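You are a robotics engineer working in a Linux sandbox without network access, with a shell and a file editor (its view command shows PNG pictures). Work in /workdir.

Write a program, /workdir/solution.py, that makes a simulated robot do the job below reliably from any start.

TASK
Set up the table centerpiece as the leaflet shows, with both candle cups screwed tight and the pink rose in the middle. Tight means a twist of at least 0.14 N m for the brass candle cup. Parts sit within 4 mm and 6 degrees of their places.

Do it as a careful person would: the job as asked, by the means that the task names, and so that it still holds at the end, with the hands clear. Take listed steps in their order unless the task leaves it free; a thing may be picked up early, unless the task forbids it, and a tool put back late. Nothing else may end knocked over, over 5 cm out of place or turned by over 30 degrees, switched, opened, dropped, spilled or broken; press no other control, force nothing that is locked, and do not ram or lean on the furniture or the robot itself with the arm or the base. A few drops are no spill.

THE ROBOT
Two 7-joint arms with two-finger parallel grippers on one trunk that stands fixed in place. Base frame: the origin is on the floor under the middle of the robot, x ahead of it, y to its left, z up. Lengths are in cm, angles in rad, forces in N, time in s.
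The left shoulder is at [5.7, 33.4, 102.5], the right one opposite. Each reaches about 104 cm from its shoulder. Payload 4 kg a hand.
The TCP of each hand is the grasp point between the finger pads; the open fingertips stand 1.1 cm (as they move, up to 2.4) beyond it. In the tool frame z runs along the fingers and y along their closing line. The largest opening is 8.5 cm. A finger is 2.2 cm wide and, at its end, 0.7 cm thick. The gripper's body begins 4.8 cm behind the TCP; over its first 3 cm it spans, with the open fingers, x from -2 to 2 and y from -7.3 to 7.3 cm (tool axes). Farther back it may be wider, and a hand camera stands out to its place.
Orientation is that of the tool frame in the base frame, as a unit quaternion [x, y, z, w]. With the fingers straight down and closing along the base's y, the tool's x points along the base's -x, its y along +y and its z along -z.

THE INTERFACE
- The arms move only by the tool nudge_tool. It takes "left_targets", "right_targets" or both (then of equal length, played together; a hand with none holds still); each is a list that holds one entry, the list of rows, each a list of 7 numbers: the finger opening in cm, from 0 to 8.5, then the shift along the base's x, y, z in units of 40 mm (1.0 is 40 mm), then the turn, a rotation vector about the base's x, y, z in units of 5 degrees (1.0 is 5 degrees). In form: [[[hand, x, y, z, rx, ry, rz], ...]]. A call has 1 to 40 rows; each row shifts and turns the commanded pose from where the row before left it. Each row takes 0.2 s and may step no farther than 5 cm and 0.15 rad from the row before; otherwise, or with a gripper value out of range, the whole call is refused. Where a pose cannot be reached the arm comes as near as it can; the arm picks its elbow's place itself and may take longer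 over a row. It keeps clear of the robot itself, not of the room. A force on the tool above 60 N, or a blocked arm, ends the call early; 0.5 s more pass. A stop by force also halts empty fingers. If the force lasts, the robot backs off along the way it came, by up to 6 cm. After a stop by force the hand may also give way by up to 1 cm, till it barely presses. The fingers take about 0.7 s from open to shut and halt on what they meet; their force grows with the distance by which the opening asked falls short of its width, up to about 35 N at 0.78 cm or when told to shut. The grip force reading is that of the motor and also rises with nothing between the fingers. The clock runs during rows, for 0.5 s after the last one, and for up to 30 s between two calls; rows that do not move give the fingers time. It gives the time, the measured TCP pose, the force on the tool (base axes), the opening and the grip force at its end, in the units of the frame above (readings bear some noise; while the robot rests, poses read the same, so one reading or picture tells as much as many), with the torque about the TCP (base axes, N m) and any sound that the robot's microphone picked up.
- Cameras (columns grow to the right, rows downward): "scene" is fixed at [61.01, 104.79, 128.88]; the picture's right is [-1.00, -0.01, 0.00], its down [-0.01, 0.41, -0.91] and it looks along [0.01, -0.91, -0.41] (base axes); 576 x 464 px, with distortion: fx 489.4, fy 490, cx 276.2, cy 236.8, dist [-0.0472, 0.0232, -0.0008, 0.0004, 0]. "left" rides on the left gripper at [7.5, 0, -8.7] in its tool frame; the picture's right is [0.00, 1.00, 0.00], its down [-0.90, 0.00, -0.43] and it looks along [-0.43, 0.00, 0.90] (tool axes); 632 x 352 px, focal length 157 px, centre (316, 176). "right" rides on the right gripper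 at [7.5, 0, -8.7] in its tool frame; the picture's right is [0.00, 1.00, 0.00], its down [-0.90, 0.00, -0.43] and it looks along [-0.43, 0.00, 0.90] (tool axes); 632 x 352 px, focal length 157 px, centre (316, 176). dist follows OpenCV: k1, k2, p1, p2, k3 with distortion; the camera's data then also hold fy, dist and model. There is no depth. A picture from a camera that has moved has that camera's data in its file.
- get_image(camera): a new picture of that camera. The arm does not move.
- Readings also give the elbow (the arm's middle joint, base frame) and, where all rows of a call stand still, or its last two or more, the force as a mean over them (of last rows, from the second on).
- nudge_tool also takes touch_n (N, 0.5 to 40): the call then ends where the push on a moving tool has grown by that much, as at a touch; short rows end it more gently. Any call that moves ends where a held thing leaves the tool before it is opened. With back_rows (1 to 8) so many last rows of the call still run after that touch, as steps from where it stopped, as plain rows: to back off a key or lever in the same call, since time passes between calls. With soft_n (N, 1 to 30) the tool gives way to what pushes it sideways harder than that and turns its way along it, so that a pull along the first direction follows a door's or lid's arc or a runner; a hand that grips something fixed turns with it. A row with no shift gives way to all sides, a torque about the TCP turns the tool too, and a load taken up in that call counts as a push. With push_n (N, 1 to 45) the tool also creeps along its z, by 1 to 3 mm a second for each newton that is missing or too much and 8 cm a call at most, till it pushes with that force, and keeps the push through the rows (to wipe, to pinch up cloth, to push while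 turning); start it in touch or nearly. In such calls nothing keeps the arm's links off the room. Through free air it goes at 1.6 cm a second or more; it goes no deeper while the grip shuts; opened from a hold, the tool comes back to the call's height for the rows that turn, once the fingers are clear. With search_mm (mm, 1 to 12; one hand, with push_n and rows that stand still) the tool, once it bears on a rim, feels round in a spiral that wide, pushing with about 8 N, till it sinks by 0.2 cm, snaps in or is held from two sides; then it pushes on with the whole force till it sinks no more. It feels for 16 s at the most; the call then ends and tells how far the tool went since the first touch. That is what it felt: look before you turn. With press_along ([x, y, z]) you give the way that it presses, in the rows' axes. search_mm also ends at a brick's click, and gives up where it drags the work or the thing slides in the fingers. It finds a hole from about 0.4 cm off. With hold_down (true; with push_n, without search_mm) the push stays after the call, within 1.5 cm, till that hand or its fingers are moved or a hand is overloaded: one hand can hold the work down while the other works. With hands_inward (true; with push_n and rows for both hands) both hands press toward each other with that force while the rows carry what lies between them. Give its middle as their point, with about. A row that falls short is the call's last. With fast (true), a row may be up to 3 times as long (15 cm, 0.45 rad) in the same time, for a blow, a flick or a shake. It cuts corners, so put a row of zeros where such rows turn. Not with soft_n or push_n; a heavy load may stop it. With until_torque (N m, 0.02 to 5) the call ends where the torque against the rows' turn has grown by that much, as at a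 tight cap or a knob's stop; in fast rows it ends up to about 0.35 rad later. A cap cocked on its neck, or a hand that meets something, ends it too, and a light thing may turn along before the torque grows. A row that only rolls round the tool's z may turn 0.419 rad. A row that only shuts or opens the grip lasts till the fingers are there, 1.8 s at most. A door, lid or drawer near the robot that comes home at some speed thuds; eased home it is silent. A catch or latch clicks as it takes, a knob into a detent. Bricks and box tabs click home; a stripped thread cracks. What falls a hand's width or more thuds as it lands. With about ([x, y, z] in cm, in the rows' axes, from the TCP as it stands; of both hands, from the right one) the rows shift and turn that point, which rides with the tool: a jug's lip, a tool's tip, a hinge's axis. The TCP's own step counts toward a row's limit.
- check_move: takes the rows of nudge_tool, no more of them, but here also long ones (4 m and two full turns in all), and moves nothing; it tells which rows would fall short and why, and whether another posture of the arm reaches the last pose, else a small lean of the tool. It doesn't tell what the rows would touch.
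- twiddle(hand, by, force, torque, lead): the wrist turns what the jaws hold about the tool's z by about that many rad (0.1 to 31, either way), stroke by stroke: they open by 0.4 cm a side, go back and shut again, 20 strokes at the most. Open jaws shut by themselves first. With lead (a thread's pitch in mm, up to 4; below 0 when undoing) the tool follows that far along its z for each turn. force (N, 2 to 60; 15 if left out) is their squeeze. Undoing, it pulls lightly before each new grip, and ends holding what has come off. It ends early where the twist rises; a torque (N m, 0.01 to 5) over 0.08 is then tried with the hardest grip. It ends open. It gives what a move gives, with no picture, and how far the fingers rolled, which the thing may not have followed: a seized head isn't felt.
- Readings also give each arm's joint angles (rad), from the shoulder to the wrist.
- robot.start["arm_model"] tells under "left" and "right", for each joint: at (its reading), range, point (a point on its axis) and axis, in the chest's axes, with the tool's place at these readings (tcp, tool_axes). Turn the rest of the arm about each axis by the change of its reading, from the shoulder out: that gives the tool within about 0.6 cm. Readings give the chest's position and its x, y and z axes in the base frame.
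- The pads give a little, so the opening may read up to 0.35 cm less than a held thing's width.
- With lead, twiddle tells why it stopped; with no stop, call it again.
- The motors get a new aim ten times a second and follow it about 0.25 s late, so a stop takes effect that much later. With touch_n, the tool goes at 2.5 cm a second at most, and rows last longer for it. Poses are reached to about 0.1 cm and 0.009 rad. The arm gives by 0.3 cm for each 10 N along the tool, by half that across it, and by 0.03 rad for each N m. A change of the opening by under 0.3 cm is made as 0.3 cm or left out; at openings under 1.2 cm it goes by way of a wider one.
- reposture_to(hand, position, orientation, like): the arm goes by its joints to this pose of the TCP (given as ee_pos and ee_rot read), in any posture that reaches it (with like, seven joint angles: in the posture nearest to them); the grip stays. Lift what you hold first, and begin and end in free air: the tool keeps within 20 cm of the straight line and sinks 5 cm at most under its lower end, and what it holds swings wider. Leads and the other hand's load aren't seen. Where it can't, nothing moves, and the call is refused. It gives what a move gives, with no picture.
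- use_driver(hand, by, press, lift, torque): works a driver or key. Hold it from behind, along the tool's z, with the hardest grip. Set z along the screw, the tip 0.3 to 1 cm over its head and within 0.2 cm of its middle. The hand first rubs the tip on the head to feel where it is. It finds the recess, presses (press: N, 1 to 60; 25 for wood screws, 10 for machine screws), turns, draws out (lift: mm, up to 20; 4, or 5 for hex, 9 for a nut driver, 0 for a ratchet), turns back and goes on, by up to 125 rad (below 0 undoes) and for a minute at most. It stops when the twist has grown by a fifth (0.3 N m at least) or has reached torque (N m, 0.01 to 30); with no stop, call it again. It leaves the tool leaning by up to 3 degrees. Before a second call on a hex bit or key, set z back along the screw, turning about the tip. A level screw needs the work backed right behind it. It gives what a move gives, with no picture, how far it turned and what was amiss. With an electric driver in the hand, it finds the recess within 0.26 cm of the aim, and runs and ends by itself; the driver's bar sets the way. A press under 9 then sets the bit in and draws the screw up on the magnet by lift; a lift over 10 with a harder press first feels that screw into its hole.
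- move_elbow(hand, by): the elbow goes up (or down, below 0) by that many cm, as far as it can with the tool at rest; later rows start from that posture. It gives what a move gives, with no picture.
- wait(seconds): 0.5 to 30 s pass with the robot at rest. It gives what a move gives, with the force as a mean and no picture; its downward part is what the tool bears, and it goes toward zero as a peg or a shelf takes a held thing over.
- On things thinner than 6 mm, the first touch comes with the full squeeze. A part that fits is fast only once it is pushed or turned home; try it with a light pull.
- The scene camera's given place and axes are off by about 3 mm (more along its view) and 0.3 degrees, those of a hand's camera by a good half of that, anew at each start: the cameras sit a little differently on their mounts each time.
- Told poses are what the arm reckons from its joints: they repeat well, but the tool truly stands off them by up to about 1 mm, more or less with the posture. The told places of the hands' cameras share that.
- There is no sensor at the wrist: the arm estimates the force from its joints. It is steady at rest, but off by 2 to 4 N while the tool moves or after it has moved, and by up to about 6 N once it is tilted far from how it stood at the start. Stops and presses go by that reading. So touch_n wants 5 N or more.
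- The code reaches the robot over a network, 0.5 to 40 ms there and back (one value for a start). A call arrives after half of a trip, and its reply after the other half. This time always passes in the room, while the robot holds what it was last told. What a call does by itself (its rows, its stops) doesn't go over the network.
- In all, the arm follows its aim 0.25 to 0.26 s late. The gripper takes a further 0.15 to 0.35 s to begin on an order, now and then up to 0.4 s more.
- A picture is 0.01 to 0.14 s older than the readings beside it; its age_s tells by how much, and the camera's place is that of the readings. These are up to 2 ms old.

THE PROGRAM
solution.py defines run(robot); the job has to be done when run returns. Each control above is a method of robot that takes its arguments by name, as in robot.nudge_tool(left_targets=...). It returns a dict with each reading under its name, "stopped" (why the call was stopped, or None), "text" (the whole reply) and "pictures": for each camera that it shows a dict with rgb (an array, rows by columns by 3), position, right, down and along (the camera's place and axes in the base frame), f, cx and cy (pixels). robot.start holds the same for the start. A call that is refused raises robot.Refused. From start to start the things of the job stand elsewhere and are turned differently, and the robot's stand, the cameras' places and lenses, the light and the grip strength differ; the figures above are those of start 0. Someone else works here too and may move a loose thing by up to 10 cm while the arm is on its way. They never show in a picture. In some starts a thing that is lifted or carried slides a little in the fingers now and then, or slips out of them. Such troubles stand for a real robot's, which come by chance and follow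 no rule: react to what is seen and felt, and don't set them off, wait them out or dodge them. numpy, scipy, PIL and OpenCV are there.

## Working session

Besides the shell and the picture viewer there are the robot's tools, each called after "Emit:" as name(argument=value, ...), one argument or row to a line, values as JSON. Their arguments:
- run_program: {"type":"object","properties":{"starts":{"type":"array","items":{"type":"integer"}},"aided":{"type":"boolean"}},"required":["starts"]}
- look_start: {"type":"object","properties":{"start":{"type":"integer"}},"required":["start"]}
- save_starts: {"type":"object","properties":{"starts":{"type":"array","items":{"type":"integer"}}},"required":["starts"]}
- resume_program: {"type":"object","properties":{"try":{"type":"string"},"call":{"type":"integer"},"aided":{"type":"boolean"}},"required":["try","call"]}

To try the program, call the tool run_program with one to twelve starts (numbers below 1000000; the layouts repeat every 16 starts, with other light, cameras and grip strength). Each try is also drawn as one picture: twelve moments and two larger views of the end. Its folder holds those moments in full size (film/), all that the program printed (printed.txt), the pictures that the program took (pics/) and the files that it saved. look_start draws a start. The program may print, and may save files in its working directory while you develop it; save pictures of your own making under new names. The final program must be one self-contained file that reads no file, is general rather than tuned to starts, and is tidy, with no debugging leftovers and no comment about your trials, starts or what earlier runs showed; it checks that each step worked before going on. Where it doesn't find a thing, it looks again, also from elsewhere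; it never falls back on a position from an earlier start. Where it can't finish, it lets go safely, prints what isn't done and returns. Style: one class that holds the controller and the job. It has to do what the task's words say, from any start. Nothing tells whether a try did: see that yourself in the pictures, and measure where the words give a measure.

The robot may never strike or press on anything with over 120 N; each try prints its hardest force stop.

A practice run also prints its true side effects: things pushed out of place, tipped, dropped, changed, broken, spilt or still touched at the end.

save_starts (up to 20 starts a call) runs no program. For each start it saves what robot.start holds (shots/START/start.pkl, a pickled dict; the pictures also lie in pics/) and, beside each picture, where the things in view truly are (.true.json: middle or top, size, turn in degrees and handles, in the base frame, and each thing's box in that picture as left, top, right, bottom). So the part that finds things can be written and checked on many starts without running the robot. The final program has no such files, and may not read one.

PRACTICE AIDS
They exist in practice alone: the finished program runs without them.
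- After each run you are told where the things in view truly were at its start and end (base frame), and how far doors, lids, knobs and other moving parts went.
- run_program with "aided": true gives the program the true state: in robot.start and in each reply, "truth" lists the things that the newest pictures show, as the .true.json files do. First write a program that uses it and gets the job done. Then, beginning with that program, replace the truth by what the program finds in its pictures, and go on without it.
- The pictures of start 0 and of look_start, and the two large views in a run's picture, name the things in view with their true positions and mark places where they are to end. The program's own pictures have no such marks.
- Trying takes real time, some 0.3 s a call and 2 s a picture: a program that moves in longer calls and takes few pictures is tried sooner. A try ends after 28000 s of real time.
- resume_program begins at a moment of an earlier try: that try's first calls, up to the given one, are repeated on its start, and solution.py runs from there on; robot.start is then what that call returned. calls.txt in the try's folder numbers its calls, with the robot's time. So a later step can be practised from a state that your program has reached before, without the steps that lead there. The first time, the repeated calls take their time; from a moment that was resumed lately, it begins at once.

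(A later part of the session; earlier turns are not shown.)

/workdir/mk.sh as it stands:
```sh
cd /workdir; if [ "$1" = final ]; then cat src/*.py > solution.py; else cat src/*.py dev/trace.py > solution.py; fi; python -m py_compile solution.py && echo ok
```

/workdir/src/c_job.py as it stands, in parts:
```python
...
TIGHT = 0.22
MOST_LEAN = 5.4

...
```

```bash
cd /workdir && cat dev/trace.py dev/lib.py dev/lg.sh dev/t7.py dev/t10.py dev/par.sh dev/ed.py; ls dev runs
```

```text
# ================= development tracer (not part of the final program)
import pickle as _pk, time as _tm, traceback as _tb, functools as _ft
np.set_printoptions(precision=2, suppress=True, linewidth=200)
_NAMES={'cup':'cup','tube':'tube','candle':'taper','rose':'silk','base':'base','rack':'holder','leaflet':'leaf'}
_MID={'cup':1.85,'tube':4.4,'candle':7.5,'rose':8.8,'base':2.25,'rack':1.8,'leaflet':13.25}
_log=open('log.txt','w',buffering=1)
_G=Record(c=None,truth=None,n=0,calls=0,depth=0)
def L(*a):
    print('%6.1f #%d'%(_G.c.state['time'] if _G.c else 0,_G.calls),' '*_G.depth,*a,file=_log)
def _err(t):
    T=[u for u in (_G.truth or []) if _NAMES[t.kind] in u['name']]
    c=place(t.pose,np.array([[0,0,_MID[t.kind]]]))[0]
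    tilt=np.degrees(np.arccos(np.clip(t.pose[2,2],-1,1)))
    s='%s@%s t%.1f'%(t.kind,c,tilt)
    if T:
        u=min(T,key=lambda u:length(c-u['centre']))
        a=tilt-u.get('tilt',0) if t.kind in PARTS else (np.degrees(np.arctan2(t.pose[1,0],t.pose[0,0]))-u['yaw']+45)%90-45
        s+=' ERR%s %.1f'%(c-u['centre'],a)
    return s+' sup%.2f'%getattr(t,'support',-1)
class _Robot:
    def __init__(s,r): s.r=r; s.start=r.start; s.Refused=r.Refused
    def __getattr__(s,name):
        def f(**k):
            try: out=getattr(s.r,name)(**k)
            except s.Refused as e: L('REFUSED',name,str(e)[:80]); raise
            _G.calls+=1
            if out.get('truth') and name=='get_image':
                new={u['name']+str(np.round(u['centre'],-1)):u for u in out['truth']}
                _G.truth=(_G.truth if _G.stamp==_G.c.state['time'] and _G.truth else [])+list(out['truth']); _G.stamp=_G.c.state['time']
            if name=='get_image':
                _G.n+=1
                pic=out['pictures'][k['camera']]
                _G.pics.append(dict(pic,cam=k['camera'],state={a:b for a,b in _G.c.state.items() if a not in('pictures','text','truth')},truth=out.get('truth'),n=_G.n))
                L('pic',_G.n,k['camera'])
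            else:
                h=k.get('hand') or ('left' if 'left_targets' in k else 'right' if 'right_targets' in k else None)
                if h:
                    ex={a:b for a,b in k.items() if a in('touch_n','until_torque','push_n','search_mm','soft_n')}
                    rows=len(k[h+'_targets'][0]) if h+'_targets' in k else name
                    print('%6.1f #%d'%(out['time'],_G.calls),' '*_G.depth,'.',h[0],rows,ex or '',np.array(out[h+'_ee_pos']),'w%.2f'%out[h+'_width'],'F',np.array(out[h+'_ft_force']).round(1),'T',np.array(out[h+'_ft_torque']),(out['stopped'] or '')[:60],out.get('sound') or '',file=_log)
            return out
        return f
_G.stamp=None;_G.pics=[]
def _wrap(name,after=None,before=None):
    f=getattr(Centerpiece,name)
    @_ft.wraps(f)
    def g(self,*a,**k):
        L('>',name,before(self,*a,**k) if before else ''); _G.depth+=1; t=_tm.process_time()
        try: r=f(self,*a,**k)
        except Exception as e:
            _G.depth-=1; L('!',name,repr(e),after(self,None,*a,**k) if after and name in('sight','gauge') and (name=='sight' or self.held) else ''); raise
        _G.depth-=1
        if after: L('<',name,after(self,r,*a,**k),'cpu%.1f'%(_tm.process_time()-t))
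        return r
    setattr(Centerpiece,name,g)
def _way(w): return 'h%.1f t%.0f'%(place(w,np.array([[0,0,1.4]]))[0,2],np.degrees(np.arccos(np.clip(-w[2,2],-1,1))))
def _snap(self):
    _pk.dump(dict(F=self.furnishings,loose=self.loose,mounted=self.mounted,held=self.held,corr=self.corrections,bare=getattr(self,'bare',None),n=_G.n,opening=self.opening,
        state={a:b for a,b in self.state.items() if a not in('pictures','text','truth')}),open('snap%04d.pkl'%_G.calls,'wb'))
    return ''
_wrap('survey',lambda s,r,*a,**k:str(r)+_snap(s)+''.join('\n        '+_err(t)+(' P' if getattr(t,'pink',0) else '')+' sc%.2f'%getattr(t,'score',0) for t in s.standing()))
_wrap('choose',lambda s,r,k:'%s %s -> %s %s c%.1f arc%.0f'%(r.pick.hand,_err(r.part),r.set.spot,_way(r.way.tool),r.cost,np.degrees(r.way.arc)),lambda s,k:k+_snap(s))
_wrap('sight',lambda s,r,p,*a,**k:_err(p),lambda s,*a,**k:_snap(s))
_wrap('sits',lambda s,r,p,*a,**k:str(r)+' '+_err(Record(kind=p.kind,pose=p.seen,support=p.support)),lambda s,*a,**k:_snap(s))
_wrap('gauge',lambda s,r,*a,**k:str(r)+' '+_err(s.held.part)+' '+_way(np.linalg.inv(s.held.hold))+' | seen '+_err(Record(kind=s.held.part.kind,pose=s.held.part.seen))+' | '+_err(s.base),lambda s,*a,**k:_snap(s))
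_wrap('watch',lambda s,r,*a,**k:r)
_wrap('route_for_held',lambda s,r,*a,**k:'%s c%.1f arc%.0f'%(r.spot,r.cost,np.degrees(r.arc)))
_wrap('screw',lambda s,r,h,c,a:'turns %.2f'%c.turns)
for _n in('pick','mount','put_aside','let_go','tighten','give_up'): _wrap(_n)
MOST_SETBACKS=5
def run(robot):
    _G.c=c=Centerpiece(_Robot(robot))
    try: c.work()
    except Exception: print(_tb.format_exc()[-900:])
    finally:
        _pk.dump(_G.pics,open('views.pkl','wb'))
        print('t=%.0f calls=%d'%(c.state['time'],_G.calls))
import pickle,time,glob,sys,os
import numpy as np
np.set_printoptions(precision=2,suppress=True,linewidth=170)
SRC=''.join(open(f).read() for f in sorted(glob.glob('/workdir/src/*.py')))
open('/tmp/sol_%d.py'%os.getpid(),'w').write(SRC)
exec(compile(SRC,'/tmp/sol_%d.py'%os.getpid(),'exec'))
def robot_balls(st): return np.concatenate([arm_balls(h,np.array(st[h+'_joint angles']),hand_balls(st[h+'_width'])) for h in HANDS])
def load(s):
    d=pickle.load(open(f'/workdir/data/s{s}.pkl','rb'))
    return [make_view(v['cam'],v,robot_balls(v['state']),np.eye(4)) for v in d['views']],d['truth']
def u8(c): return (np.clip(c*185,0,255)[...,::-1]).astype(np.uint8).copy()
def sheet(ims,cols,out='/workdir/v/a.png'):
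    H=max(i.shape[0] for i in ims);W=max(i.shape[1] for i in ims)
    ims=[cv2.copyMakeBorder(i,0,H-i.shape[0],0,W-i.shape[1],0) for i in ims]
    while len(ims)%cols: ims.append(0*ims[0])
    cv2.imwrite(out,np.vstack([np.hstack(ims[i:i+cols]) for i in range(0,len(ims),cols)]))
def run_dir(n): return glob.glob('/workdir/runs/%s*'%n)[0]
def run_pics(n): return {p['n']:p for p in pickle.load(open(run_dir(n)+'/views.pkl','rb'))}
def run_snap(n,k=None):
    fs=sorted(glob.glob(run_dir(n)+'/snap*.pkl'))
    if k is not None: fs=[f for f in fs if int(f[-8:-4])<=k]
    return pickle.load(open(fs[-1],'rb'))
def pview(p,corr=None): return make_view(p['cam'],p,robot_balls(p['state']),np.eye(4) if corr is None else corr[p['cam']])
def overlay(v,things,centre,half=12,size=400,solids=(),reach=3):
    c=project(v,np.array([centre]))[0];d=local(v.pose,np.array([centre]))[0,2];r=half*v.lens[0,0]/d;k=size/(2*r)
    M=np.array([[k,0,size/2-k*c[0]],[0,k,size/2-k*c[1]]]);im=cv2.warpAffine(u8(v.colour),M,(size,size),flags=cv2.INTER_CUBIC)
    P=lambda q:tuple(np.round((M@np.r_[q,1])*8).astype(int))
    for t in things:
        for col,pts,n in contour(v,t):
            for q in project(v,pts): cv2.circle(im,P(q),4,(255,128,0),-1,cv2.LINE_AA,3)
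        e=edges(v,t,list(solids),reach)
        for row,q in zip(e,project(v,e[:,:3])):
            cv2.circle(im,P(q),8,(0,255,0),-1,cv2.LINE_AA,3)
            if row[6]>.2: cv2.circle(im,P(q+row[3:5]*row[5]),8,(0,0,255),-1,cv2.LINE_AA,3)
    return im
class Fake:
    Refused=KeyError
    def __init__(s,st): s.start=st
def revive(r,k):
    S=run_snap(r,k);c=Centerpiece(Fake(S['state']))
    c.furnishings,c.loose,c.mounted,c.held,c.corrections,c.bare,c.opening=[S[x] for x in('F','loose','mounted','held','corr','bare','opening')]
    c.surveys=1;c.calibrated=True;c.n=S['n'];return c
# lg.sh run from to [all] : compact log between robot times
f=$(ls -d /workdir/runs/$1*|head -1)/log.txt
awk -v a=$2 -v b=$3 '{ if ($2 ~ /^#/) t=$1; if (t>=a && t<=b) print }' $f | grep -v ' pic ' | if [ "$4" = all ]; then grep -v ' > \(sight\|gauge\|twist\|sits\|watch\|route_for\)'; else grep -v ' \. [lr] \| > \|^        [a-z]*@'; fi | sed 's/  */ /g; s/\[ /[/g; s/ \]/]/g; s/ cpu[0-9.]*//' | cut -c1-230
# offline planning test on the fitted layouts
from lib import *
class Fake:
    Refused=KeyError
    def __init__(s,st): s.start=st
for s in map(int,sys.argv[1:]):
    st=pickle.load(open(f'/workdir/shots/{s}/start.pkl','rb'));c=Centerpiece(Fake(st))
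    F,A,C=pickle.load(open(f'/workdir/data/fit{s}.pkl','rb'));V,T=load(s);V=V[1:]
    c.furnishings,c.loose=F,A
    for p in A: p.pink=p.kind=='rose' and seen_share(V,'pink',head_points(p.pose))>.25
    floor = np.array([[*ROOM[0, :2], TABLE], [*ROOM[1, :2], TABLE + CELL]])
    c.bare = vote(V, "grey", floor, [solids_of(b)[0] for b in F[:3]]);c.bare.share = ndimage.minimum_filter(ndimage.median_filter(c.bare.share, (5, 5, 1)), (9, 9, 1))
    out=[];t0=time.time()
    for _ in range(14):
        if not c.missing(): break
        try: p=c.choose(c.missing()[0][0])
        except RuntimeError as e: out.append('FAIL '+str(e));break
        w=p.way.tool;h=place(w,np.array([[0,0,1.4]]))[0,2]
        out.append('%s%s%s %s h%.0f t%.0f%s c%.1f'%(p.part.kind[:3],'P'*bool(p.part.pink),'*ASIDE' if p.set.spot is None else '%+.0f'%p.set.spot,p.pick.hand[0],h,np.degrees(np.arccos(-w[2,2])),'' if w[0,0]+w[2,0]>0 else 'd',p.cost))
        p.part.pose=p.set.target;p.part.done=True
        if p.set.spot is not None: c.loose=[x for x in c.loose if x is not p.part];c.mounted[p.part.kind,p.set.spot]=p.part
    print(s,'%.0fs'%(time.time()-t0),' | '.join(out),flush=True)
from lib import *
from t8 import *
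for r,k,f in(('027_start0',532,lambda c:c.hovering('right',REST['right'])),('027_start5',587,lambda c:c.choose('rose').pick)):
    c=revive(r,k);route=f(c);h=route.hand;S=c.obstacles()+arm_solids(OTHER[h],c.joints(OTHER[h]));t=time.time()
    print(c.straight_way(route,S) is not None,c.swinging_way(route,S),time.time()-t)
# final-survey checks of the roses
for r in ('027_start0','027_start1','027_start4','027_start5'):
    P=run_pics(r)
    for f in sorted(glob.glob(run_dir(r)+'/snap*.pkl')):
        k=int(f[-8:-4]);c=revive(r,k)
        R=[p for (kd,s),p in c.mounted.items() if kd=='rose']
        if not R or c.held: continue
        last=P[c.n]
        ns=[c.n]
        survey=last['cam']=='scene' and P[c.n-1]['state']['time']<last['state']['time']-1
        if survey:
            n=c.n-1
            while P[n]['cam']!='scene': ns.append(n);n-=1
        elif P[c.n-2]['state']['time']==last['state']['time'] and c.mounted and list(c.mounted)[-1][0]=='rose': ns=[c.n,c.n-1,c.n-2];R=R[-1:]
        else: continue
        V=[pview(P[n],c.corrections) for n in ns];out=[]
        for (kd,s),p in c.mounted.items():
            if any(p is q for q in R):
                p.pose=c.place_of(kd,s);t=time.time();ok=c.sits(p,V);m=place(p.seen,np.array([[0,0,8.8]]))[0]
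                u=min([u for n in ns for u in P[n]['truth'] if 'silk' in u['name']],key=lambda u:length(m-u['centre']))
                out.append('%s lean %.1f/%d e%.2f sup%.2f f%s'%(ok,p.lean,u['tilt'],length(m-u['centre']),p.support,(np.linalg.inv(p.pose)@p.seen)[:3,3]))
        print(r[-6:],k,len(V),'%.1fs'%(time.time()-t),' | '.join(out))
cd /workdir/dev; (OMP_NUM_THREADS=1 OPENBLAS_NUM_THREADS=1 python $1 0 1 2 3 4 5 6 7 > /tmp/o1 2>&1 & OMP_NUM_THREADS=1 OPENBLAS_NUM_THREADS=1 python $1 8 9 10 11 12 13 14 15 > /tmp/o2 2>&1; wait); cat /tmp/o1 /tmp/o2
class Ed:
    def __init__(e,p): e.p='/workdir/'+p; e.s=open(e.p).read()
    def rep(e,a,b):
        assert e.s.count(a)==1,(e.s.count(a),a); e.s=e.s.replace(a,b)
    def cut(e,a,b,new):
        assert e.s.count(a)==1,(e.s.count(a),a); i=e.s.index(a); j=e.s.index(b,i); e.s=e.s[:i]+new+e.s[j:]
    def __enter__(e): return e
    def __exit__(e,t,*a):
        if t is None: open(e.p,'w').write(e.s)
dev:
cam.py
ed.py
ex0.py
ex1.py
ex2.py
gst.py
iktest.py
kin.py
lg.sh
lib.py
mont.py
par.sh
survey.py
sv.py
t1.py
t10.py
t2.py
t3.py
t4.py
t5.py
t6.py
t6s.py
t7.py
t8.py
t9.py
t_geo.py
top.py
trace.py

runs:
002_start10
003_start0
004_start0
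005_start0
006_start0
007_start0
008_start0
009_start0
010_start0
011_start0
012_start0
013_start0
013_start1
013_start2
013_start3
013_start4
013_start5
013_start6
013_start7
014_start6
015_start0
015_start1
015_start10
015_start11
015_start2
015_start3
015_start4
015_start5
015_start6
015_start7
015_start8
015_start9
016_start12
016_start13
016_start14
016_start15
017_start0
018_start0
019_start0
019_start3
020_start3
021_start3
022_start3
023_start3
024_start3
025_start3
026_start3
027_start0
027_start1
027_start2
027_start4
027_start5
027_start7
028_start1
029_start1
030_start1
```

```bash
cd /workdir && sed -i 's/^MOST_LEAN = 5.4/MOST_LEAN = 4.9/' src/c_job.py && sh mk.sh
```

```text
ok
```

Emit:
run_program(
  starts=[3,6,8,9,10,11,12,13,14,15],
  aided=true,
)

```text
start 3: the program ran to its end; ended at 900 s after 556 calls; force stops 0; side effects: none; picture: runs/031_start3/film.png
truly, at the start (base frame, cm): centerpiece base middle [65.7, 12.0, 76.2], turned -137.0 degrees; glass tube vase middle [72.6, 45.0, 78.4], turned 6.0 degrees; white silk rose middle [45.3, 4.2, 75.2], turned 13.0 degrees; glass tube vase middle [85.7, 41.0, 78.4], turned -75.0 degrees; pink silk rose middle [53.0, -20.9, 75.2], turned -117.0 degrees; glass tube vase middle [72.6, 33.8, 78.4], turned -113.0 degrees; white silk rose middle [64.5, -12.7, 75.2], turned 119.0 degrees; red taper candle middle [91.2, 22.3, 82.7], turned -135.0 degrees; red taper candle middle [51.6, -14.1, 82.7], turned -135.0 degrees; brass candle cup middle [77.8, 9.5, 75.8], turned 116.0 degrees; brass candle cup middle [48.3, 12.4, 75.8], turned -155.0 degrees; rose holder middle [44.2, -6.7, 75.8], turned -135.0 degrees
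truly, at the end (base frame, cm): centerpiece base middle [65.6, 11.8, 76.2], turned -137.0 degrees; glass tube vase middle [65.6, 11.9, 79.6], turned -22.0 degrees; white silk rose middle [70.2, 16.9, 84.6], turned -173.0 degrees; glass tube vase middle [70.7, 16.6, 79.6], turned -92.0 degrees; pink silk rose middle [65.7, 11.3, 84.6], turned 83.0 degrees; glass tube vase middle [60.5, 7.0, 79.6], turned -140.0 degrees; white silk rose middle [60.4, 6.5, 84.6], turned 9.0 degrees; red taper candle middle [54.2, 1.2, 86.6], turned -80.0 degrees; red taper candle middle [76.9, 22.5, 86.6], turned -91.0 degrees; brass candle cup middle [76.9, 22.4, 79.5], turned -178.0 degrees; brass candle cup middle [54.3, 1.2, 79.5], turned -123.0 degrees; rose holder middle [44.2, -6.7, 75.8], turned -135.0 degrees
The centerpiece is set up.
t=900 calls=556

start 6: the program ran to its end; ended at 1200 s after 761 calls; force stops 0; side effects: none; picture: runs/031_start6/film.png
truly, at the start (base frame, cm): centerpiece base middle [68.4, 9.8, 76.2], turned -136.0 degrees; glass tube vase middle [91.4, 11.4, 78.4], turned 20.0 degrees; white silk rose middle [36.1, 3.0, 75.1], turned 78.0 degrees; glass tube vase middle [70.4, 32.3, 78.4], turned -152.0 degrees; pink silk rose middle [67.6, -25.4, 75.2], turned 45.0 degrees; glass tube vase middle [60.2, 29.2, 78.4], turned -133.0 degrees; white silk rose middle [68.2, -3.7, 75.2], turned -39.0 degrees; red taper candle middle [91.4, 21.4, 82.7], turned -142.0 degrees; red taper candle middle [56.7, -18.8, 82.7], turned -134.0 degrees; brass candle cup middle [50.9, 12.9, 75.8], turned 121.0 degrees; brass candle cup middle [48.0, 4.5, 75.8], turned 14.0 degrees; rose holder middle [49.1, -11.5, 75.8], turned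 -134.0 degrees
truly, at the end (base frame, cm): centerpiece base middle [68.4, 9.8, 76.2], turned -135.0 degrees; glass tube vase middle [73.4, 14.7, 79.6], turned 17.0 degrees; white silk rose middle [72.9, 14.9, 84.6], turned 83.0 degrees; glass tube vase middle [63.4, 4.9, 79.6], turned -178.0 degrees; pink silk rose middle [68.7, 10.3, 84.6], turned -57.0 degrees; glass tube vase middle [68.4, 9.9, 79.6], turned -149.0 degrees; white silk rose middle [63.7, 5.4, 84.6], turned 95.0 degrees; red taper candle middle [79.4, 20.7, 86.6], turned -146.0 degrees; red taper candle middle [57.3, -1.1, 86.6], turned -137.0 degrees; brass candle cup middle [79.5, 20.7, 79.5], turned 177.0 degrees; brass candle cup middle [57.4, -1.1, 79.5], turned 23.0 degrees; rose holder middle [49.1, -11.5, 75.8], turned -134.0 degrees
The centerpiece is set up.
t=1200 calls=761

start 8: the program ran to its end; ended at 839 s after 523 calls; force stops 0; side effects: none; picture: runs/031_start8/film.png
truly, at the start (base frame, cm): centerpiece base middle [63.0, 3.1, 76.2], turned -136.0 degrees; glass tube vase middle [82.2, 2.5, 78.4], turned -30.0 degrees; white silk rose middle [37.6, -6.5, 83.4], turned -142.0 degrees; glass tube vase middle [79.6, 7.9, 78.4], turned -167.0 degrees; pink silk rose middle [62.3, -14.4, 75.2], turned -51.0 degrees; glass tube vase middle [70.1, 21.1, 78.4], turned 161.0 degrees; white silk rose middle [41.9, -12.0, 83.4], turned -62.0 degrees; red taper candle middle [97.8, 17.6, 82.7], turned -123.0 degrees; red taper candle middle [50.7, -23.0, 82.7], turned -142.0 degrees; brass candle cup middle [43.1, 6.8, 75.8], turned 39.0 degrees; brass candle cup middle [62.4, 16.5, 75.8], turned -134.0 degrees; rose holder middle [44.2, -14.8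, 75.8], turned -142.0 degrees
truly, at the end (base frame, cm): centerpiece base middle [63.0, 3.0, 76.2], turned -136.0 degrees; glass tube vase middle [68.0, 7.9, 79.6], turned 3.0 degrees; white silk rose middle [68.1, 7.4, 84.6], turned -85.0 degrees; glass tube vase middle [62.9, 3.0, 79.6], turned -172.0 degrees; pink silk rose middle [62.8, 2.5, 84.6], turned 70.0 degrees; glass tube vase middle [58.0, -1.8, 79.6], turned 145.0 degrees; white silk rose middle [57.6, -2.1, 84.6], turned -19.0 degrees; red taper candle middle [51.8, -7.8, 86.6], turned 172.0 degrees; red taper candle middle [74.1, 13.8, 86.6], turned -62.0 degrees; brass candle cup middle [51.8, -7.7, 79.5], turned 43.0 degrees; brass candle cup middle [74.1, 13.8, 79.5], turned -90.0 degrees; rose holder middle [44.2, -14.8, 75.8], turned -142.0 degrees
The centerpiece is set up.
t=839 calls=523

start 9: the program ran to its end; ended at 1403 s after 987 calls; force stops 0; side effects: none; picture: runs/031_start9/film.png
truly, at the start (base frame, cm): centerpiece base middle [71.4, 12.0, 76.2], turned -135.0 degrees; glass tube vase middle [65.3, 35.3, 78.4], turned 118.0 degrees; white silk rose middle [42.0, 0.0, 83.4], turned -132.0 degrees; glass tube vase middle [59.7, 23.5, 78.4], turned 79.0 degrees; pink silk rose middle [70.2, -3.1, 75.2], turned -21.0 degrees; glass tube vase middle [69.7, 37.0, 78.4], turned -55.0 degrees; white silk rose middle [63.1, -5.7, 77.1], turned 22.0 degrees; red taper candle middle [107.5, 20.2, 82.7], turned -125.0 degrees; red taper candle middle [57.7, -14.1, 82.7], turned -132.0 degrees; brass candle cup middle [71.0, 25.1, 75.8], turned 69.0 degrees; brass candle cup middle [52.3, 10.7, 75.8], turned 49.0 degrees; rose holder middle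 [49.9, -7.1, 75.8], turned -132.0 degrees
truly, at the end (base frame, cm): centerpiece base middle [71.3, 12.1, 76.2], turned -135.0 degrees; glass tube vase middle [71.4, 12.1, 79.6], turned -46.0 degrees; white silk rose middle [75.8, 16.9, 84.6], turned -15.0 degrees; glass tube vase middle [66.4, 7.2, 79.6], turned 70.0 degrees; pink silk rose middle [56.0, 22.8, 75.2], turned 135.0 degrees; glass tube vase middle [76.3, 17.0, 79.6], turned -82.0 degrees; white silk rose middle [66.4, 6.7, 84.6], turned -48.0 degrees; red taper candle middle [82.4, 23.0, 86.6], turned -128.0 degrees; red taper candle middle [60.3, 1.1, 86.6], turned -123.0 degrees; brass candle cup middle [60.3, 1.2, 79.5], turned 65.0 degrees; brass candle cup middle [82.4, 23.0, 79.5], turned 132.0 degrees; rose holder middle [50.0, -7.1, 75.8], turned -132.0 degrees
Setback: the tube slipped out of the fingers.
Setback: the rose does not go into its place.
Setback: the rose does not go into its place.
Setback: the rose does not go into its place.
Setback: the rose does not go into its place.
Not done, counted from the middle of the base: the rose at +0.0 cm, the rose at +7.0 cm.
t=1404 calls=987

start 10: the program ran to its end; ended at 1498 s after 1052 calls; force stops 0; side effects: none; picture: runs/031_start10/film.png
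truly, at the start (base frame, cm): centerpiece base middle [64.3, 12.0, 76.2], turned -135.0 degrees; glass tube vase middle [74.3, 49.4, 78.4], turned 178.0 degrees; white silk rose middle [29.5, 1.0, 74.8], turned 137.0 degrees; glass tube vase middle [83.7, 12.4, 78.4], turned -154.0 degrees; pink silk rose middle [60.9, -8.5, 75.2], turned -5.0 degrees; glass tube vase middle [96.9, 31.0, 78.4], turned 165.0 degrees; white silk rose middle [47.6, -1.2, 82.8], turned 103.0 degrees; red taper candle middle [90.5, 24.7, 82.7], turned -135.0 degrees; red taper candle middle [51.6, -14.1, 82.7], turned -135.0 degrees; brass candle cup middle [64.4, 39.5, 75.8], turned 135.0 degrees; brass candle cup middle [40.1, 12.9, 75.8], turned -159.0 degrees; rose holder middle [44.2, -6.7, 75.8], turned -135.0 degrees
truly, at the end (base frame, cm): centerpiece base middle [64.4, 12.2, 76.2], turned -136.0 degrees; glass tube vase middle [59.3, 7.3, 79.6], turned 141.0 degrees; white silk rose middle [69.7, 17.4, 84.6], turned 97.0 degrees; glass tube vase middle [64.4, 12.2, 79.6], turned -160.0 degrees; pink silk rose middle [64.1, 12.6, 84.6], turned 76.0 degrees; glass tube vase middle [69.4, 17.0, 79.6], turned 173.0 degrees; white silk rose middle [59.8, 7.1, 84.6], turned 110.0 degrees; red taper candle middle [53.2, 1.4, 86.6], turned 173.0 degrees; red taper candle middle [75.5, 22.9, 86.6], turned -91.0 degrees; brass candle cup middle [75.5, 23.0, 79.5], turned 142.0 degrees; brass candle cup middle [53.3, 1.4, 79.5], turned -90.0 degrees; rose holder middle [44.2, -6.7, 75.8], turned -135.0 degrees
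Setback: the left arm fell short.
Setback: the cup does not go into its place.
Setback: the left arm has no clear way.
Setback: the cup does not go into its place.
The centerpiece is set up.
t=1498 calls=1052

start 11: the program ran to its end; ended at 1033 s after 678 calls; force stops 0; side effects: none; picture: runs/031_start11/film.png
truly, at the start (base frame, cm): centerpiece base middle [65.6, 7.4, 76.2], turned -135.0 degrees; glass tube vase middle [72.4, 29.8, 78.4], turned -71.0 degrees; white silk rose middle [28.7, 8.5, 75.2], turned 133.0 degrees; glass tube vase middle [60.2, 32.9, 78.4], turned -22.0 degrees; pink silk rose middle [70.2, -1.3, 75.2], turned -54.0 degrees; glass tube vase middle [53.4, 29.3, 78.4], turned 117.0 degrees; white silk rose middle [42.8, -4.8, 83.4], turned -54.0 degrees; red taper candle middle [90.2, 21.9, 82.7], turned -135.0 degrees; red taper candle middle [52.7, -14.6, 82.7], turned -135.0 degrees; brass candle cup middle [94.2, 37.9, 75.8], turned -66.0 degrees; brass candle cup middle [46.9, 10.0, 75.8], turned 62.0 degrees; rose holder middle [45.2, -7.2, 75.8], turned -135.0 degrees
truly, at the end (base frame, cm): centerpiece base middle [65.4, 7.3, 76.2], turned -135.0 degrees; glass tube vase middle [65.5, 7.3, 79.6], turned -99.0 degrees; white silk rose middle [61.0, 2.5, 84.6], turned 60.0 degrees; glass tube vase middle [60.5, 2.3, 79.6], turned -49.0 degrees; pink silk rose middle [65.5, 6.8, 84.6], turned 109.0 degrees; glass tube vase middle [70.4, 12.2, 79.6], turned 102.0 degrees; white silk rose middle [70.0, 12.4, 84.6], turned -21.0 degrees; red taper candle middle [54.4, -3.6, 86.6], turned -175.0 degrees; red taper candle middle [76.4, 18.2, 86.6], turned -42.0 degrees; brass candle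 cup middle [76.4, 18.2, 79.5], turned -34.0 degrees; brass candle cup middle [54.4, -3.6, 79.5], turned 60.0 degrees; rose holder middle [45.2, -7.2, 75.8], turned -135.0 degrees
The centerpiece is set up.
t=1033 calls=678

start 12: the program ran to its end; ended at 1051 s after 650 calls; force stops 0; side effects: none; picture: runs/031_start12/film.png
truly, at the start (base frame, cm): centerpiece base middle [64.3, 4.9, 76.2], turned -135.0 degrees; glass tube vase middle [86.1, 7.6, 78.4], turned -30.0 degrees; white silk rose middle [36.6, -6.3, 83.4], turned -135.0 degrees; glass tube vase middle [62.6, 22.8, 78.4], turned -35.0 degrees; pink silk rose middle [45.8, -26.5, 74.6], turned 78.0 degrees; glass tube vase middle [70.2, -1.2, 78.4], turned -152.0 degrees; white silk rose middle [41.6, -11.3, 83.4], turned -55.0 degrees; red taper candle middle [90.5, 17.7, 82.7], turned -135.0 degrees; red taper candle middle [51.6, -21.2, 82.7], turned -135.0 degrees; brass candle cup middle [47.4, 17.2, 75.8], turned -98.0 degrees; brass candle cup middle [43.6, 7.7, 75.8], turned 33.0 degrees; rose holder middle [44.2, -13.8, 75.8], turned -135.0 degrees
truly, at the end (base frame, cm): centerpiece base middle [64.3, 5.0, 76.2], turned -135.0 degrees; glass tube vase middle [69.3, 9.9, 79.6], turned -32.0 degrees; white silk rose middle [59.0, -0.3, 84.6], turned 87.0 degrees; glass tube vase middle [64.3, 4.9, 79.6], turned -50.0 degrees; pink silk rose middle [63.8, 4.9, 84.6], turned 36.0 degrees; glass tube vase middle [59.4, 0.0, 79.6], turned -143.0 degrees; white silk rose middle [68.8, 10.1, 84.6], turned 3.0 degrees; red taper candle middle [53.4, -6.0, 86.6], turned -172.0 degrees; red taper candle middle [75.2, 16.0, 86.6], turned -62.0 degrees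; brass candle cup middle [53.4, -6.0, 79.5], turned -85.0 degrees; brass candle cup middle [75.2, 16.0, 79.5], turned 55.0 degrees; rose holder middle [44.3, -13.8, 75.8], turned -135.0 degrees
The centerpiece is set up.
t=1051 calls=649

start 13: the program ran to its end; ended at 1002 s after 633 calls; force stops 0; side effects: none; picture: runs/031_start13/film.png
truly, at the start (base frame, cm): centerpiece base middle [66.2, 10.1, 76.2], turned -132.0 degrees; glass tube vase middle [97.4, 23.2, 78.4], turned 130.0 degrees; white silk rose middle [32.4, 1.8, 75.1], turned 149.0 degrees; glass tube vase middle [73.9, 32.2, 78.4], turned -10.0 degrees; pink silk rose middle [52.6, -21.7, 74.9], turned 102.0 degrees; glass tube vase middle [74.5, 1.7, 78.4], turned -136.0 degrees; white silk rose middle [43.5, -3.8, 83.4], turned -55.0 degrees; red taper candle middle [91.5, 31.6, 82.7], turned -127.0 degrees; red taper candle middle [53.6, -13.6, 82.7], turned -134.0 degrees; brass candle cup middle [58.9, 22.0, 75.8], turned 3.0 degrees; brass candle cup middle [45.4, 15.7, 75.8], turned -70.0 degrees; rose holder middle [46.1, -6.3, 75.8], turned -134.0 degrees
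truly, at the end (base frame, cm): centerpiece base middle [66.2, 10.0, 76.2], turned -132.0 degrees; glass tube vase middle [70.9, 15.2, 79.6], turned 118.0 degrees; white silk rose middle [70.3, 15.1, 84.6], turned 72.0 degrees; glass tube vase middle [61.5, 4.8, 79.6], turned -34.0 degrees; pink silk rose middle [65.6, 9.9, 84.6], turned 77.0 degrees; glass tube vase middle [66.2, 10.0, 79.6], turned -136.0 degrees; white silk rose middle [61.2, 4.4, 84.6], turned -175.0 degrees; red taper candle middle [55.8, -1.5, 86.6], turned 173.0 degrees; red taper candle middle [76.6, 21.5, 86.6], turned -63.0 degrees; brass candle cup middle [76.6, 21.5, 79.5], turned 63.0 degrees; brass candle cup middle [55.8, -1.5, 79.5], turned -70.0 degrees; rose holder middle [46.2, -6.4, 75.8], turned -134.0 degrees
The centerpiece is set up.
t=1002 calls=633

start 14: the program ran to its end; ended at 1157 s after 746 calls; force stops 0; side effects: none; picture: runs/031_start14/film.png
truly, at the start (base frame, cm): centerpiece base middle [67.9, 8.5, 76.2], turned -135.0 degrees; glass tube vase middle [68.7, 31.3, 78.4], turned 37.0 degrees; white silk rose middle [39.0, 6.1, 75.2], turned -80.0 degrees; glass tube vase middle [86.6, 23.4, 78.4], turned 87.0 degrees; pink silk rose middle [60.8, -9.9, 75.2], turned 64.0 degrees; glass tube vase middle [85.9, 7.4, 78.4], turned -155.0 degrees; white silk rose middle [46.2, -9.4, 83.4], turned -60.0 degrees; red taper candle middle [97.2, 17.6, 82.7], turned -143.0 degrees; red taper candle middle [55.3, -20.1, 82.7], turned -140.0 degrees; brass candle cup middle [72.9, 41.8, 75.8], turned -137.0 degrees; brass candle cup middle [55.0, 17.7, 75.8], turned 25.0 degrees; rose holder middle [48.5, -12.1, 75.8], turned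 -140.0 degrees
truly, at the end (base frame, cm): centerpiece base middle [67.9, 8.4, 76.2], turned -135.0 degrees; glass tube vase middle [62.9, 3.5, 79.6], turned 11.0 degrees; white silk rose middle [62.5, 3.2, 84.6], turned 42.0 degrees; glass tube vase middle [67.9, 8.5, 79.6], turned 81.0 degrees; pink silk rose middle [67.5, 8.7, 84.6], turned 27.0 degrees; glass tube vase middle [72.8, 13.4, 79.6], turned -158.0 degrees; white silk rose middle [73.2, 13.0, 84.6], turned 2.0 degrees; red taper candle middle [57.0, -2.5, 86.6], turned 179.0 degrees; red taper candle middle [78.7, 19.5, 86.6], turned -58.0 degrees; brass candle cup middle [57.0, -2.6, 79.5], turned 160.0 degrees; brass candle cup middle [78.8, 19.5, 79.5], turned 78.0 degrees; rose holder middle [48.5, -12.1, 75.8], turned -140.0 degrees
Setback: the rose does not go into its place.
Setback: the rose slipped out of the fingers.
The centerpiece is set up.
t=1157 calls=746

start 15: the program ran to its end; ended at 986 s after 633 calls; force stops 0; side effects: none; picture: runs/031_start15/film.png
truly, at the start (base frame, cm): centerpiece base middle [67.9, 8.5, 76.2], turned -135.0 degrees; glass tube vase middle [84.1, 43.0, 78.4], turned 122.0 degrees; white silk rose middle [32.6, -8.4, 74.0], turned -177.0 degrees; glass tube vase middle [79.8, 10.3, 78.4], turned -11.0 degrees; pink silk rose middle [50.1, -12.8, 83.4], turned -95.0 degrees; glass tube vase middle [59.8, 22.5, 78.4], turned -153.0 degrees; white silk rose middle [45.1, -7.8, 83.4], turned -55.0 degrees; red taper candle middle [94.0, 21.2, 82.7], turned -135.0 degrees; red taper candle middle [55.2, -17.7, 82.7], turned -135.0 degrees; brass candle cup middle [63.7, 16.1, 75.8], turned 129.0 degrees; brass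 candle cup middle [40.0, 9.0, 75.8], turned -85.0 degrees; rose holder middle [47.7, -10.3, 75.8], turned -135.0 degrees
truly, at the end (base frame, cm): centerpiece base middle [67.7, 8.2, 76.2], turned -135.0 degrees; glass tube vase middle [67.8, 8.2, 79.6], turned 80.0 degrees; white silk rose middle [32.6, -8.4, 74.0], turned -177.0 degrees; glass tube vase middle [72.8, 13.2, 79.6], turned -14.0 degrees; pink silk rose middle [67.3, 8.0, 84.6], turned -51.0 degrees; glass tube vase middle [62.7, 3.3, 79.6], turned -170.0 degrees; white silk rose middle [73.0, 13.6, 84.6], turned 4.0 degrees; red taper candle middle [56.7, -2.6, 86.6], turned -127.0 degrees; red taper candle middle [78.8, 19.2, 86.6], turned -162.0 degrees; brass candle cup middle [78.8, 19.1, 79.5], turned -174.0 degrees; brass candle cup middle [56.7, -2.6, 79.5], turned -52.0 degrees; rose holder middle [47.7, -10.2, 75.8], turned -135.0 degrees
Setback: no rose can be brought to its place.
Setback: no rose can be brought to its place.
Setback: no rose can be brought to its place.
Setback: no rose can be brought to its place.
Setback: no rose can be brought to its place.
Not done, counted from the middle of the base: the rose at -7.0 cm.
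t=986 calls=633
```

```bash
cd /workdir; sh dev/lg.sh 031_start9 780 1404 | cut -c1-220 | head -120
```

```text
 801.5 #483 < sight rose@[54.02 17.3 75.21] t83.9 ERR[0.02 0.1 0.01] -0.1 sup0.84
 803.0 #486 < sight rose@[54.04 17.32 75.2] t83.9 ERR[0.04 0.12 0.] -0.1 sup0.82
 811.0 #491 < route_for_held -7.0 c1.1 arc0
 828.9 #498 < watch True
 828.9 #501 < gauge False rose@[66.45 7.2 99.32] t0.7 ERR[-9.35 -9.7 14.72] -6.3 sup0.64 h12.0 t84 | seen rose@[66.45 7.2 99.32] t0.7 ERR[-9.35 -9.7 14.72] -6.3 sup-1.00 | base@[71.33 12.11 76.2] t0.0 ERR[0.03 0.01 0.] -
 832.3 #506 < gauge False rose@[66.33 7.21 93.84] t0.2 ERR[-9.47 -9.69 9.24] -6.8 sup0.57 h12.1 t84 | seen rose@[66.33 7.21 93.84] t0.2 ERR[-9.47 -9.69 9.24] -6.8 sup-1.00 | base@[71.33 12.11 76.2] t0.0 ERR[0.03 0.01 0.]
 845.3 #515 < sits True rose@[66.43 6.65 84.52] t4.3 ERR[-9.37 -10.25 -0.08] -2.7 sup0.80
 845.3 #515 < choose left rose@[70.23 -2.99 75.18] t83.9 ERR[0.03 0.11 -0.02] -0.1 sup0.89 -> 0.0 h12.0 t84 c2.1 arc0
 864.0 #524 < sight rose@[70.28 -3.04 75.18] t83.9 ERR[0.08 0.06 -0.02] -0.1 sup0.76
 865.4 #527 < sight rose@[70.18 -3.14 75.17] t83.9 ERR[-0.02 -0.04 -0.03] -0.1 sup0.77
 873.5 #532 < route_for_held 0.0 c1.8 arc0
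 892.0 #539 < watch True
 892.0 #542 < gauge False rose@[71.43 12.03 99.24] t0.3 ERR[-4.37 -4.87 14.64] -6.7 sup0.63 h12.1 t84 | seen rose@[71.43 12.03 99.24] t0.3 ERR[-4.37 -4.87 14.64] -6.7 sup-1.00 | base@[71.35 12.08 76.2] t0.0 ERR[0.05 -0.0
 895.8 #547 < gauge False rose@[71.4 12.07 93.9] t0.4 ERR[-4.4 -4.83 9.3] -6.6 sup0.60 h12.1 t84 | seen rose@[71.4 12.07 93.9] t0.4 ERR[-4.4 -4.83 9.3] -6.6 sup-1.00 | base@[71.35 12.08 76.2] t0.0 ERR[0.05 -0.02 0.] -0.3
 900.7 #554 < gauge False rose@[71.32 12.11 93.92] t0.5 ERR[0.12 -0.09 0.02] 0.5 sup0.56 h12.1 t84 | seen rose@[71.32 12.11 93.92] t0.5 ERR[0.12 -0.09 0.02] 0.5 sup-1.00 | base@[71.35 12.08 76.2] t0.0 ERR[0.05 -0.02 0.] 
 905.6 #561 < gauge False rose@[71.67 12.39 93.79] t0.2 ERR[0.07 -0.11 -0.11] 0.2 sup0.54 h12.2 t84 | seen rose@[71.67 12.39 93.79] t0.2 ERR[0.07 -0.11 -0.11] 0.2 sup-1.00 | base@[71.35 12.08 76.2] t0.0 ERR[0.05 -0.02 0.
 910.8 #568 < gauge False rose@[71.05 11.79 93.93] t0.5 ERR[0.05 -0.11 -0.07] 0.5 sup0.57 h12.3 t84 | seen rose@[71.05 11.79 93.93] t0.5 ERR[0.05 -0.11 -0.07] 0.5 sup-1.00 | base@[71.35 12.08 76.2] t0.0 ERR[0.05 -0.02 0.
 916.1 #575 < gauge False rose@[71.23 12.48 93.91] t0.5 ERR[0.03 -0.12 -0.19] 0.5 sup0.57 h12.3 t84 | seen rose@[71.23 12.48 93.91] t0.5 ERR[0.03 -0.12 -0.19] 0.5 sup-1.00 | base@[71.35 12.08 76.2] t0.0 ERR[0.05 -0.02 0.
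 921.4 #582 < gauge False rose@[71.38 11.7 93.89] t0.3 ERR[0.08 -0.1 -0.21] -0.7 sup0.60 h12.3 t84 | seen rose@[71.38 11.7 93.89] t0.3 ERR[0.08 -0.1 -0.21] -0.7 sup-1.00 | base@[71.35 12.08 76.2] t0.0 ERR[0.05 -0.02 -0.]
 927.0 #589 < gauge False rose@[70.97 12.16 93.86] t0.1 ERR[0.07 -0.04 -0.24] -0.9 sup0.62 h12.4 t84 | seen rose@[70.97 12.16 93.86] t0.1 ERR[0.07 -0.04 -0.24] -0.9 sup-1.00 | base@[71.35 12.08 76.2] t0.0 ERR[0.05 -0.02 
 932.4 #596 < gauge False rose@[71.76 11.97 93.94] t0.2 ERR[0.06 -0.03 -0.26] -0.8 sup0.60 h12.4 t84 | seen rose@[71.76 11.97 93.94] t0.2 ERR[0.06 -0.03 -0.26] -0.8 sup-1.00 | base@[71.35 12.08 76.2] t0.0 ERR[0.05 -0.02 
 938.4 #600 ! mount RuntimeError('the rose does not go into its place') 
1002.5 #648 < sits True rose@[66.42 6.72 84.72] t4.2 ERR[0.02 0.02 0.12] 0.2 sup0.67
1002.5 #648 < sits True candle@[60.3 1.22 86.99] t0.1 ERR[-0. 0.12 0.39] 0.1 sup0.88
1002.5 #648 < sits True candle@[82.38 23.07 87.02] t0.1 ERR[-0.02 0.07 0.42] 0.1 sup0.84
1002.5 #648 < sits True tube@[71.34 12.15 79.58] t0.3 ERR[0.04 0.05 -0.02] -179.7 sup0.76
1002.5 #648 < sits True tube@[76.31 17.06 79.4] t1.1 ERR[0.01 0.06 -0.2] 1.1 sup0.43
1002.5 #648 < survey True
1002.5 #648 < route_for_held 0.0 c1.5 arc0
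1024.7 #655 < watch True
1024.7 #658 < gauge False rose@[71.39 12.1 99.29] t0.5 ERR[0.09 -0.1 -0.31] -0.5 sup0.61 h12.4 t84 | seen rose@[71.39 12.1 99.29] t0.5 ERR[0.09 -0.1 -0.31] -0.5 sup-1.00 | base@[71.37 12.14 76.24] t0.0 ERR[0.07 0.04 0.04
1028.2 #663 < gauge False rose@[71.32 12.13 93.98] t0.1 ERR[0.12 -0.17 -0.32] 0.1 sup0.57 h12.4 t84 | seen rose@[71.32 12.13 93.98] t0.1 ERR[0.12 -0.17 -0.32] 0.1 sup-1.00 | base@[71.37 12.14 76.23] t0.0 ERR[0.07 0.04 0.
1034.4 #670 < gauge False rose@[71.4 12.22 94.04] t0.3 ERR[0.1 -0.08 -0.26] 0.3 sup0.55 h12.4 t84 | seen rose@[71.4 12.22 94.04] t0.3 ERR[0.1 -0.08 -0.26] 0.3 sup-1.00 | base@[71.37 12.14 76.23] t0.0 ERR[0.07 0.04 0.03] 
1039.7 #677 < gauge False rose@[71.65 12.47 93.97] t0.4 ERR[0.05 -0.03 -0.13] -0.6 sup0.61 h12.3 t83 | seen rose@[71.65 12.47 93.97] t0.4 ERR[0.05 -0.03 -0.13] -0.6 sup-1.00 | base@[71.37 12.14 76.23] t0.0 ERR[0.07 0.04 
1045.1 #684 < gauge False rose@[71.16 11.95 93.91] t0.2 ERR[0.06 -0.05 -0.19] -0.8 sup0.59 h12.4 t84 | seen rose@[71.16 11.95 93.91] t0.2 ERR[0.06 -0.05 -0.19] -0.8 sup-1.00 | base@[71.37 12.14 76.23] t0.0 ERR[0.07 0.04 
1050.8 #691 < gauge False rose@[71.29 12.55 93.88] t0.3 ERR[-0.01 -0.05 -0.22] -0.7 sup0.61 h12.4 t83 | seen rose@[71.29 12.55 93.88] t0.3 ERR[-0.01 -0.05 -0.22] -0.7 sup-1.00 | base@[71.37 12.14 76.23] t0.0 ERR[0.07 0.0
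1056.3 #698 < gauge False rose@[71.45 11.73 93.95] t0.3 ERR[0.05 -0.07 -0.25] -0.7 sup0.61 h12.4 t83 | seen rose@[71.45 11.73 93.95] t0.3 ERR[0.05 -0.07 -0.25] -0.7 sup-1.00 | base@[71.37 12.14 76.22] t0.0 ERR[0.07 0.04 
1062.1 #705 < gauge False rose@[70.95 12.19 93.88] t0.2 ERR[0.05 -0.01 -0.22] -0.8 sup0.60 h12.4 t83 | seen rose@[70.95 12.19 93.88] t0.2 ERR[0.05 -0.01 -0.22] -0.8 sup-1.00 | base@[71.37 12.14 76.22] t0.0 ERR[0.07 0.04 
1067.9 #712 < gauge False rose@[71.75 12.07 93.99] t0.1 ERR[0.05 -0.03 -0.21] -0.9 sup0.60 h12.4 t83 | seen rose@[71.75 12.07 93.99] t0.1 ERR[0.05 -0.03 -0.21] -0.9 sup-1.00 | base@[71.37 12.14 76.22] t0.0 ERR[0.07 0.04 
1073.8 #716 ! mount RuntimeError('the rose does not go into its place') 
1143.6 #769 < sits True rose@[66.42 6.69 84.69] t4.0 ERR[0.02 -0.01 0.09] 0.0 sup0.70
1143.6 #769 < sits True candle@[60.29 1.23 86.99] t0.3 ERR[-0.01 0.13 0.39] 0.3 sup0.90
1143.6 #769 < sits True candle@[82.38 23.07 87.] t0.1 ERR[-0.02 0.07 0.4] 0.1 sup0.87
1143.6 #769 < sits True tube@[71.36 12.14 79.56] t0.3 ERR[0.06 0.04 -0.04] -179.7 sup0.70
1143.6 #769 < sits True tube@[76.3 17.09 79.44] t0.6 ERR[0. 0.09 -0.16] 0.6 sup0.39
1143.6 #769 < survey True
1143.6 #769 < route_for_held None c0.4 arc0
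1164.8 #777 < sight rose@[54.52 16. 75.24] t83.4 ERR[0.02 0. 0.04] -0.6 sup0.78
1164.8 #777 < choose left rose@[54.52 16. 75.24] t83.4 ERR[0.02 0. 0.04] -0.6 sup0.78 -> 0.0 h12.0 t84 c0.7 arc0
1169.4 #780 < sight rose@[54.52 16.12 75.23] t83.4 ERR[0.02 0.12 0.03] -0.6 sup0.83
1170.8 #783 < sight rose@[54.54 16.16 75.23] t83.4 ERR[0.04 0.16 0.03] -0.6 sup0.77
1178.8 #788 < route_for_held 0.0 c0.5 arc0
1197.4 #795 < watch True
1197.4 #798 < gauge False rose@[71.38 12.14 99.33] t0.3 ERR[-4.42 -4.76 14.73] -6.7 sup0.63 h12.0 t84 | seen rose@[71.38 12.14 99.33] t0.3 ERR[-4.42 -4.76 14.73] -6.7 sup-1.00 | base@[71.34 12.11 76.23] t0.0 ERR[0.04 0.0
1201.0 #803 < gauge False rose@[71.39 12.08 93.89] t0.6 ERR[-4.41 -4.82 9.29] -6.4 sup0.58 h12.1 t85 | seen rose@[71.39 12.08 93.89] t0.6 ERR[-4.41 -4.82 9.29] -6.4 sup-1.00 | base@[71.34 12.11 76.23] t0.0 ERR[0.04 0.01 
1205.9 #810 < gauge False rose@[71.33 12.1 93.98] t0.4 ERR[0.03 -0.1 0.08] 0.4 sup0.59 h12.1 t85 | seen rose@[71.33 12.1 93.98] t0.4 ERR[0.03 -0.1 0.08] 0.4 sup-1.00 | base@[71.34 12.11 76.23] t0.0 ERR[0.04 0.01 0.03] -0
1210.8 #817 < gauge False rose@[71.57 12.41 93.95] t0.1 ERR[0.07 -0.09 0.05] 0.1 sup0.58 h12.1 t85 | seen rose@[71.57 12.41 93.95] t0.1 ERR[0.07 -0.09 0.05] 0.1 sup-1.00 | base@[71.34 12.11 76.23] t0.0 ERR[0.04 0.01 0.03
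1215.7 #824 < gauge False rose@[71.11 11.81 93.89] t0.5 ERR[0.01 -0.09 0.09] 0.5 sup0.61 h12.1 t85 | seen rose@[71.11 11.81 93.89] t0.5 ERR[0.01 -0.09 0.09] 0.5 sup-1.00 | base@[71.34 12.11 76.23] t0.0 ERR[0.04 0.01 0.03
1220.8 #831 < gauge False rose@[71.22 12.5 93.88] t0.1 ERR[0.02 0. -0.02] -0.9 sup0.57 h12.2 t85 | seen rose@[71.22 12.5 93.88] t0.1 ERR[0.02 0. -0.02] -0.9 sup-1.00 | base@[71.34 12.11 76.23] t0.0 ERR[0.04 0.01 0.03] -0
1225.7 #838 < gauge False rose@[71.48 11.75 93.95] t0.3 ERR[0.08 -0.05 -0.05] -0.7 sup0.58 h12.2 t85 | seen rose@[71.48 11.75 93.95] t0.3 ERR[0.08 -0.05 -0.05] -0.7 sup-1.00 | base@[71.34 12.11 76.23] t0.0 ERR[0.04 0.01 
1230.9 #845 < gauge False rose@[70.91 12.25 93.83] t0.1 ERR[0.01 -0.05 -0.07] -0.9 sup0.60 h12.2 t85 | seen rose@[70.91 12.25 93.83] t0.1 ERR[0.01 -0.05 -0.07] -0.9 sup-1.00 | base@[71.34 12.11 76.23] t0.0 ERR[0.04 0.01 
1236.2 #852 < gauge False rose@[71.74 11.98 93.83] t0.1 ERR[0.04 -0.02 -0.17] -0.9 sup0.62 h12.4 t85 | seen rose@[71.74 11.98 93.83] t0.1 ERR[0.04 -0.02 -0.17] -0.9 sup-1.00 | base@[71.34 12.11 76.23] t0.0 ERR[0.04 0.01 
1242.4 #856 ! mount RuntimeError('the rose does not go into its place') 
1313.1 #909 < sits True rose@[66.42 6.7 84.63] t4.2 ERR[0.02 0. 0.03] 0.2 sup0.65
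1313.1 #909 < sits True candle@[60.29 1.25 87.] t0.4 ERR[-0.01 0.15 0.4] 0.4 sup0.90
1313.1 #909 < sits True candle@[82.38 23.06 87.03] t0.0 ERR[-0.02 0.06 0.43] 0.0 sup0.90
1313.1 #909 < sits True tube@[71.35 12.14 79.58] t0.3 ERR[-0.05 0.04 -0.02] -179.7 sup0.75
1313.1 #909 < sits True tube@[76.29 17.06 79.4] t0.7 ERR[-0.01 0.06 -0.2] 0.7 sup0.45
1313.1 #909 < survey True
1313.1 #909 < route_for_held 0.0 c1.3 arc0
1334.6 #916 < watch True
1334.6 #919 < gauge True rose@[70.84 12.71 99.24] t5.3 ERR[0.04 -0.09 -0.26] -0.7 sup0.62 h12.4 t90 | seen rose@[70.84 12.71 99.24] t5.3 ERR[0.04 -0.09 -0.26] -0.7 sup-1.00 | base@[71.37 12.12 76.23] t0.0 ERR[0.07 0.02 0
1338.3 #924 < gauge False rose@[71.4 11.99 93.92] t1.1 ERR[0.1 -0.11 0.02] 0.1 sup0.64 h12.5 t91 | seen rose@[71.4 11.99 93.92] t1.1 ERR[0.1 -0.11 0.02] 0.1 sup-1.00 | base@[71.37 12.12 76.23] t0.0 ERR[0.07 0.02 0.03] -0
1343.0 #931 < gauge False rose@[71.3 12.09 93.76] t0.3 ERR[0.1 -0.11 0.26] 0.3 sup0.59 h12.6 t91 | seen rose@[71.3 12.09 93.76] t0.3 ERR[0.1 -0.11 0.26] 0.3 sup-1.00 | base@[71.37 12.12 76.23] t0.0 ERR[0.07 0.02 0.03] -0
1348.0 #938 < gauge False rose@[71.65 12.46 93.97] t0.8 ERR[0.05 -0.04 0.27] 0.8 sup0.61 h12.6 t90 | seen rose@[71.65 12.46 93.97] t0.8 ERR[0.05 -0.04 0.27] 0.8 sup-1.00 | base@[71.37 12.12 76.23] t0.0 ERR[0.07 0.02 0.03
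1352.9 #945 < gauge False rose@[71.12 11.82 93.88] t0.4 ERR[0.02 -0.08 0.28] -0.6 sup0.60 h12.7 t90 | seen rose@[71.12 11.82 93.88] t0.4 ERR[0.02 -0.08 0.28] -0.6 sup-1.00 | base@[71.37 12.12 76.23] t0.0 ERR[0.07 0.02 0.
1357.8 #952 < gauge False rose@[71.26 12.5 93.79] t0.8 ERR[0.06 -0.1 0.09] -0.2 sup0.57 h12.8 t91 | seen rose@[71.26 12.5 93.79] t0.8 ERR[0.06 -0.1 0.09] -0.2 sup-1.00 | base@[71.37 12.12 76.23] t0.0 ERR[0.07 0.02 0.03] 
1362.7 #959 < gauge False rose@[71.51 11.74 93.88] t0.2 ERR[0.11 -0.16 0.08] 0.2 sup0.64 h12.8 t91 | seen rose@[71.51 11.74 93.88] t0.2 ERR[0.11 -0.16 0.08] 0.2 sup-1.00 | base@[71.37 12.12 76.23] t0.0 ERR[0.07 0.02 0.03
1367.6 #966 < gauge False rose@[70.88 12.3 93.9] t0.1 ERR[0.08 -0.1 0.1] 0.1 sup0.61 h12.8 t91 | seen rose@[70.88 12.3 93.9] t0.1 ERR[0.08 -0.1 0.1] 0.1 sup-1.00 | base@[71.37 12.12 76.23] t0.0 ERR[0.07 0.02 0.03] -0.3 s
1373.3 #973 < gauge False rose@[71.84 11.94 94.04] t0.2 ERR[0.14 -0.16 0.04] -0.8 sup0.61 h12.9 t91 | seen rose@[71.84 11.94 94.04] t0.2 ERR[0.14 -0.16 0.04] -0.8 sup-1.00 | base@[71.37 12.12 76.23] t0.0 ERR[0.07 0.02 0.
1379.6 #977 ! mount RuntimeError('the rose does not go into its place') 
1379.6 #977 < route_for_held None c0.3 arc0
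1395.1 #985 < sight rose@[56.1 22.76 75.18] t83.7 ERR[0.1 -0.04 -0.02] -0.3 sup0.60
```

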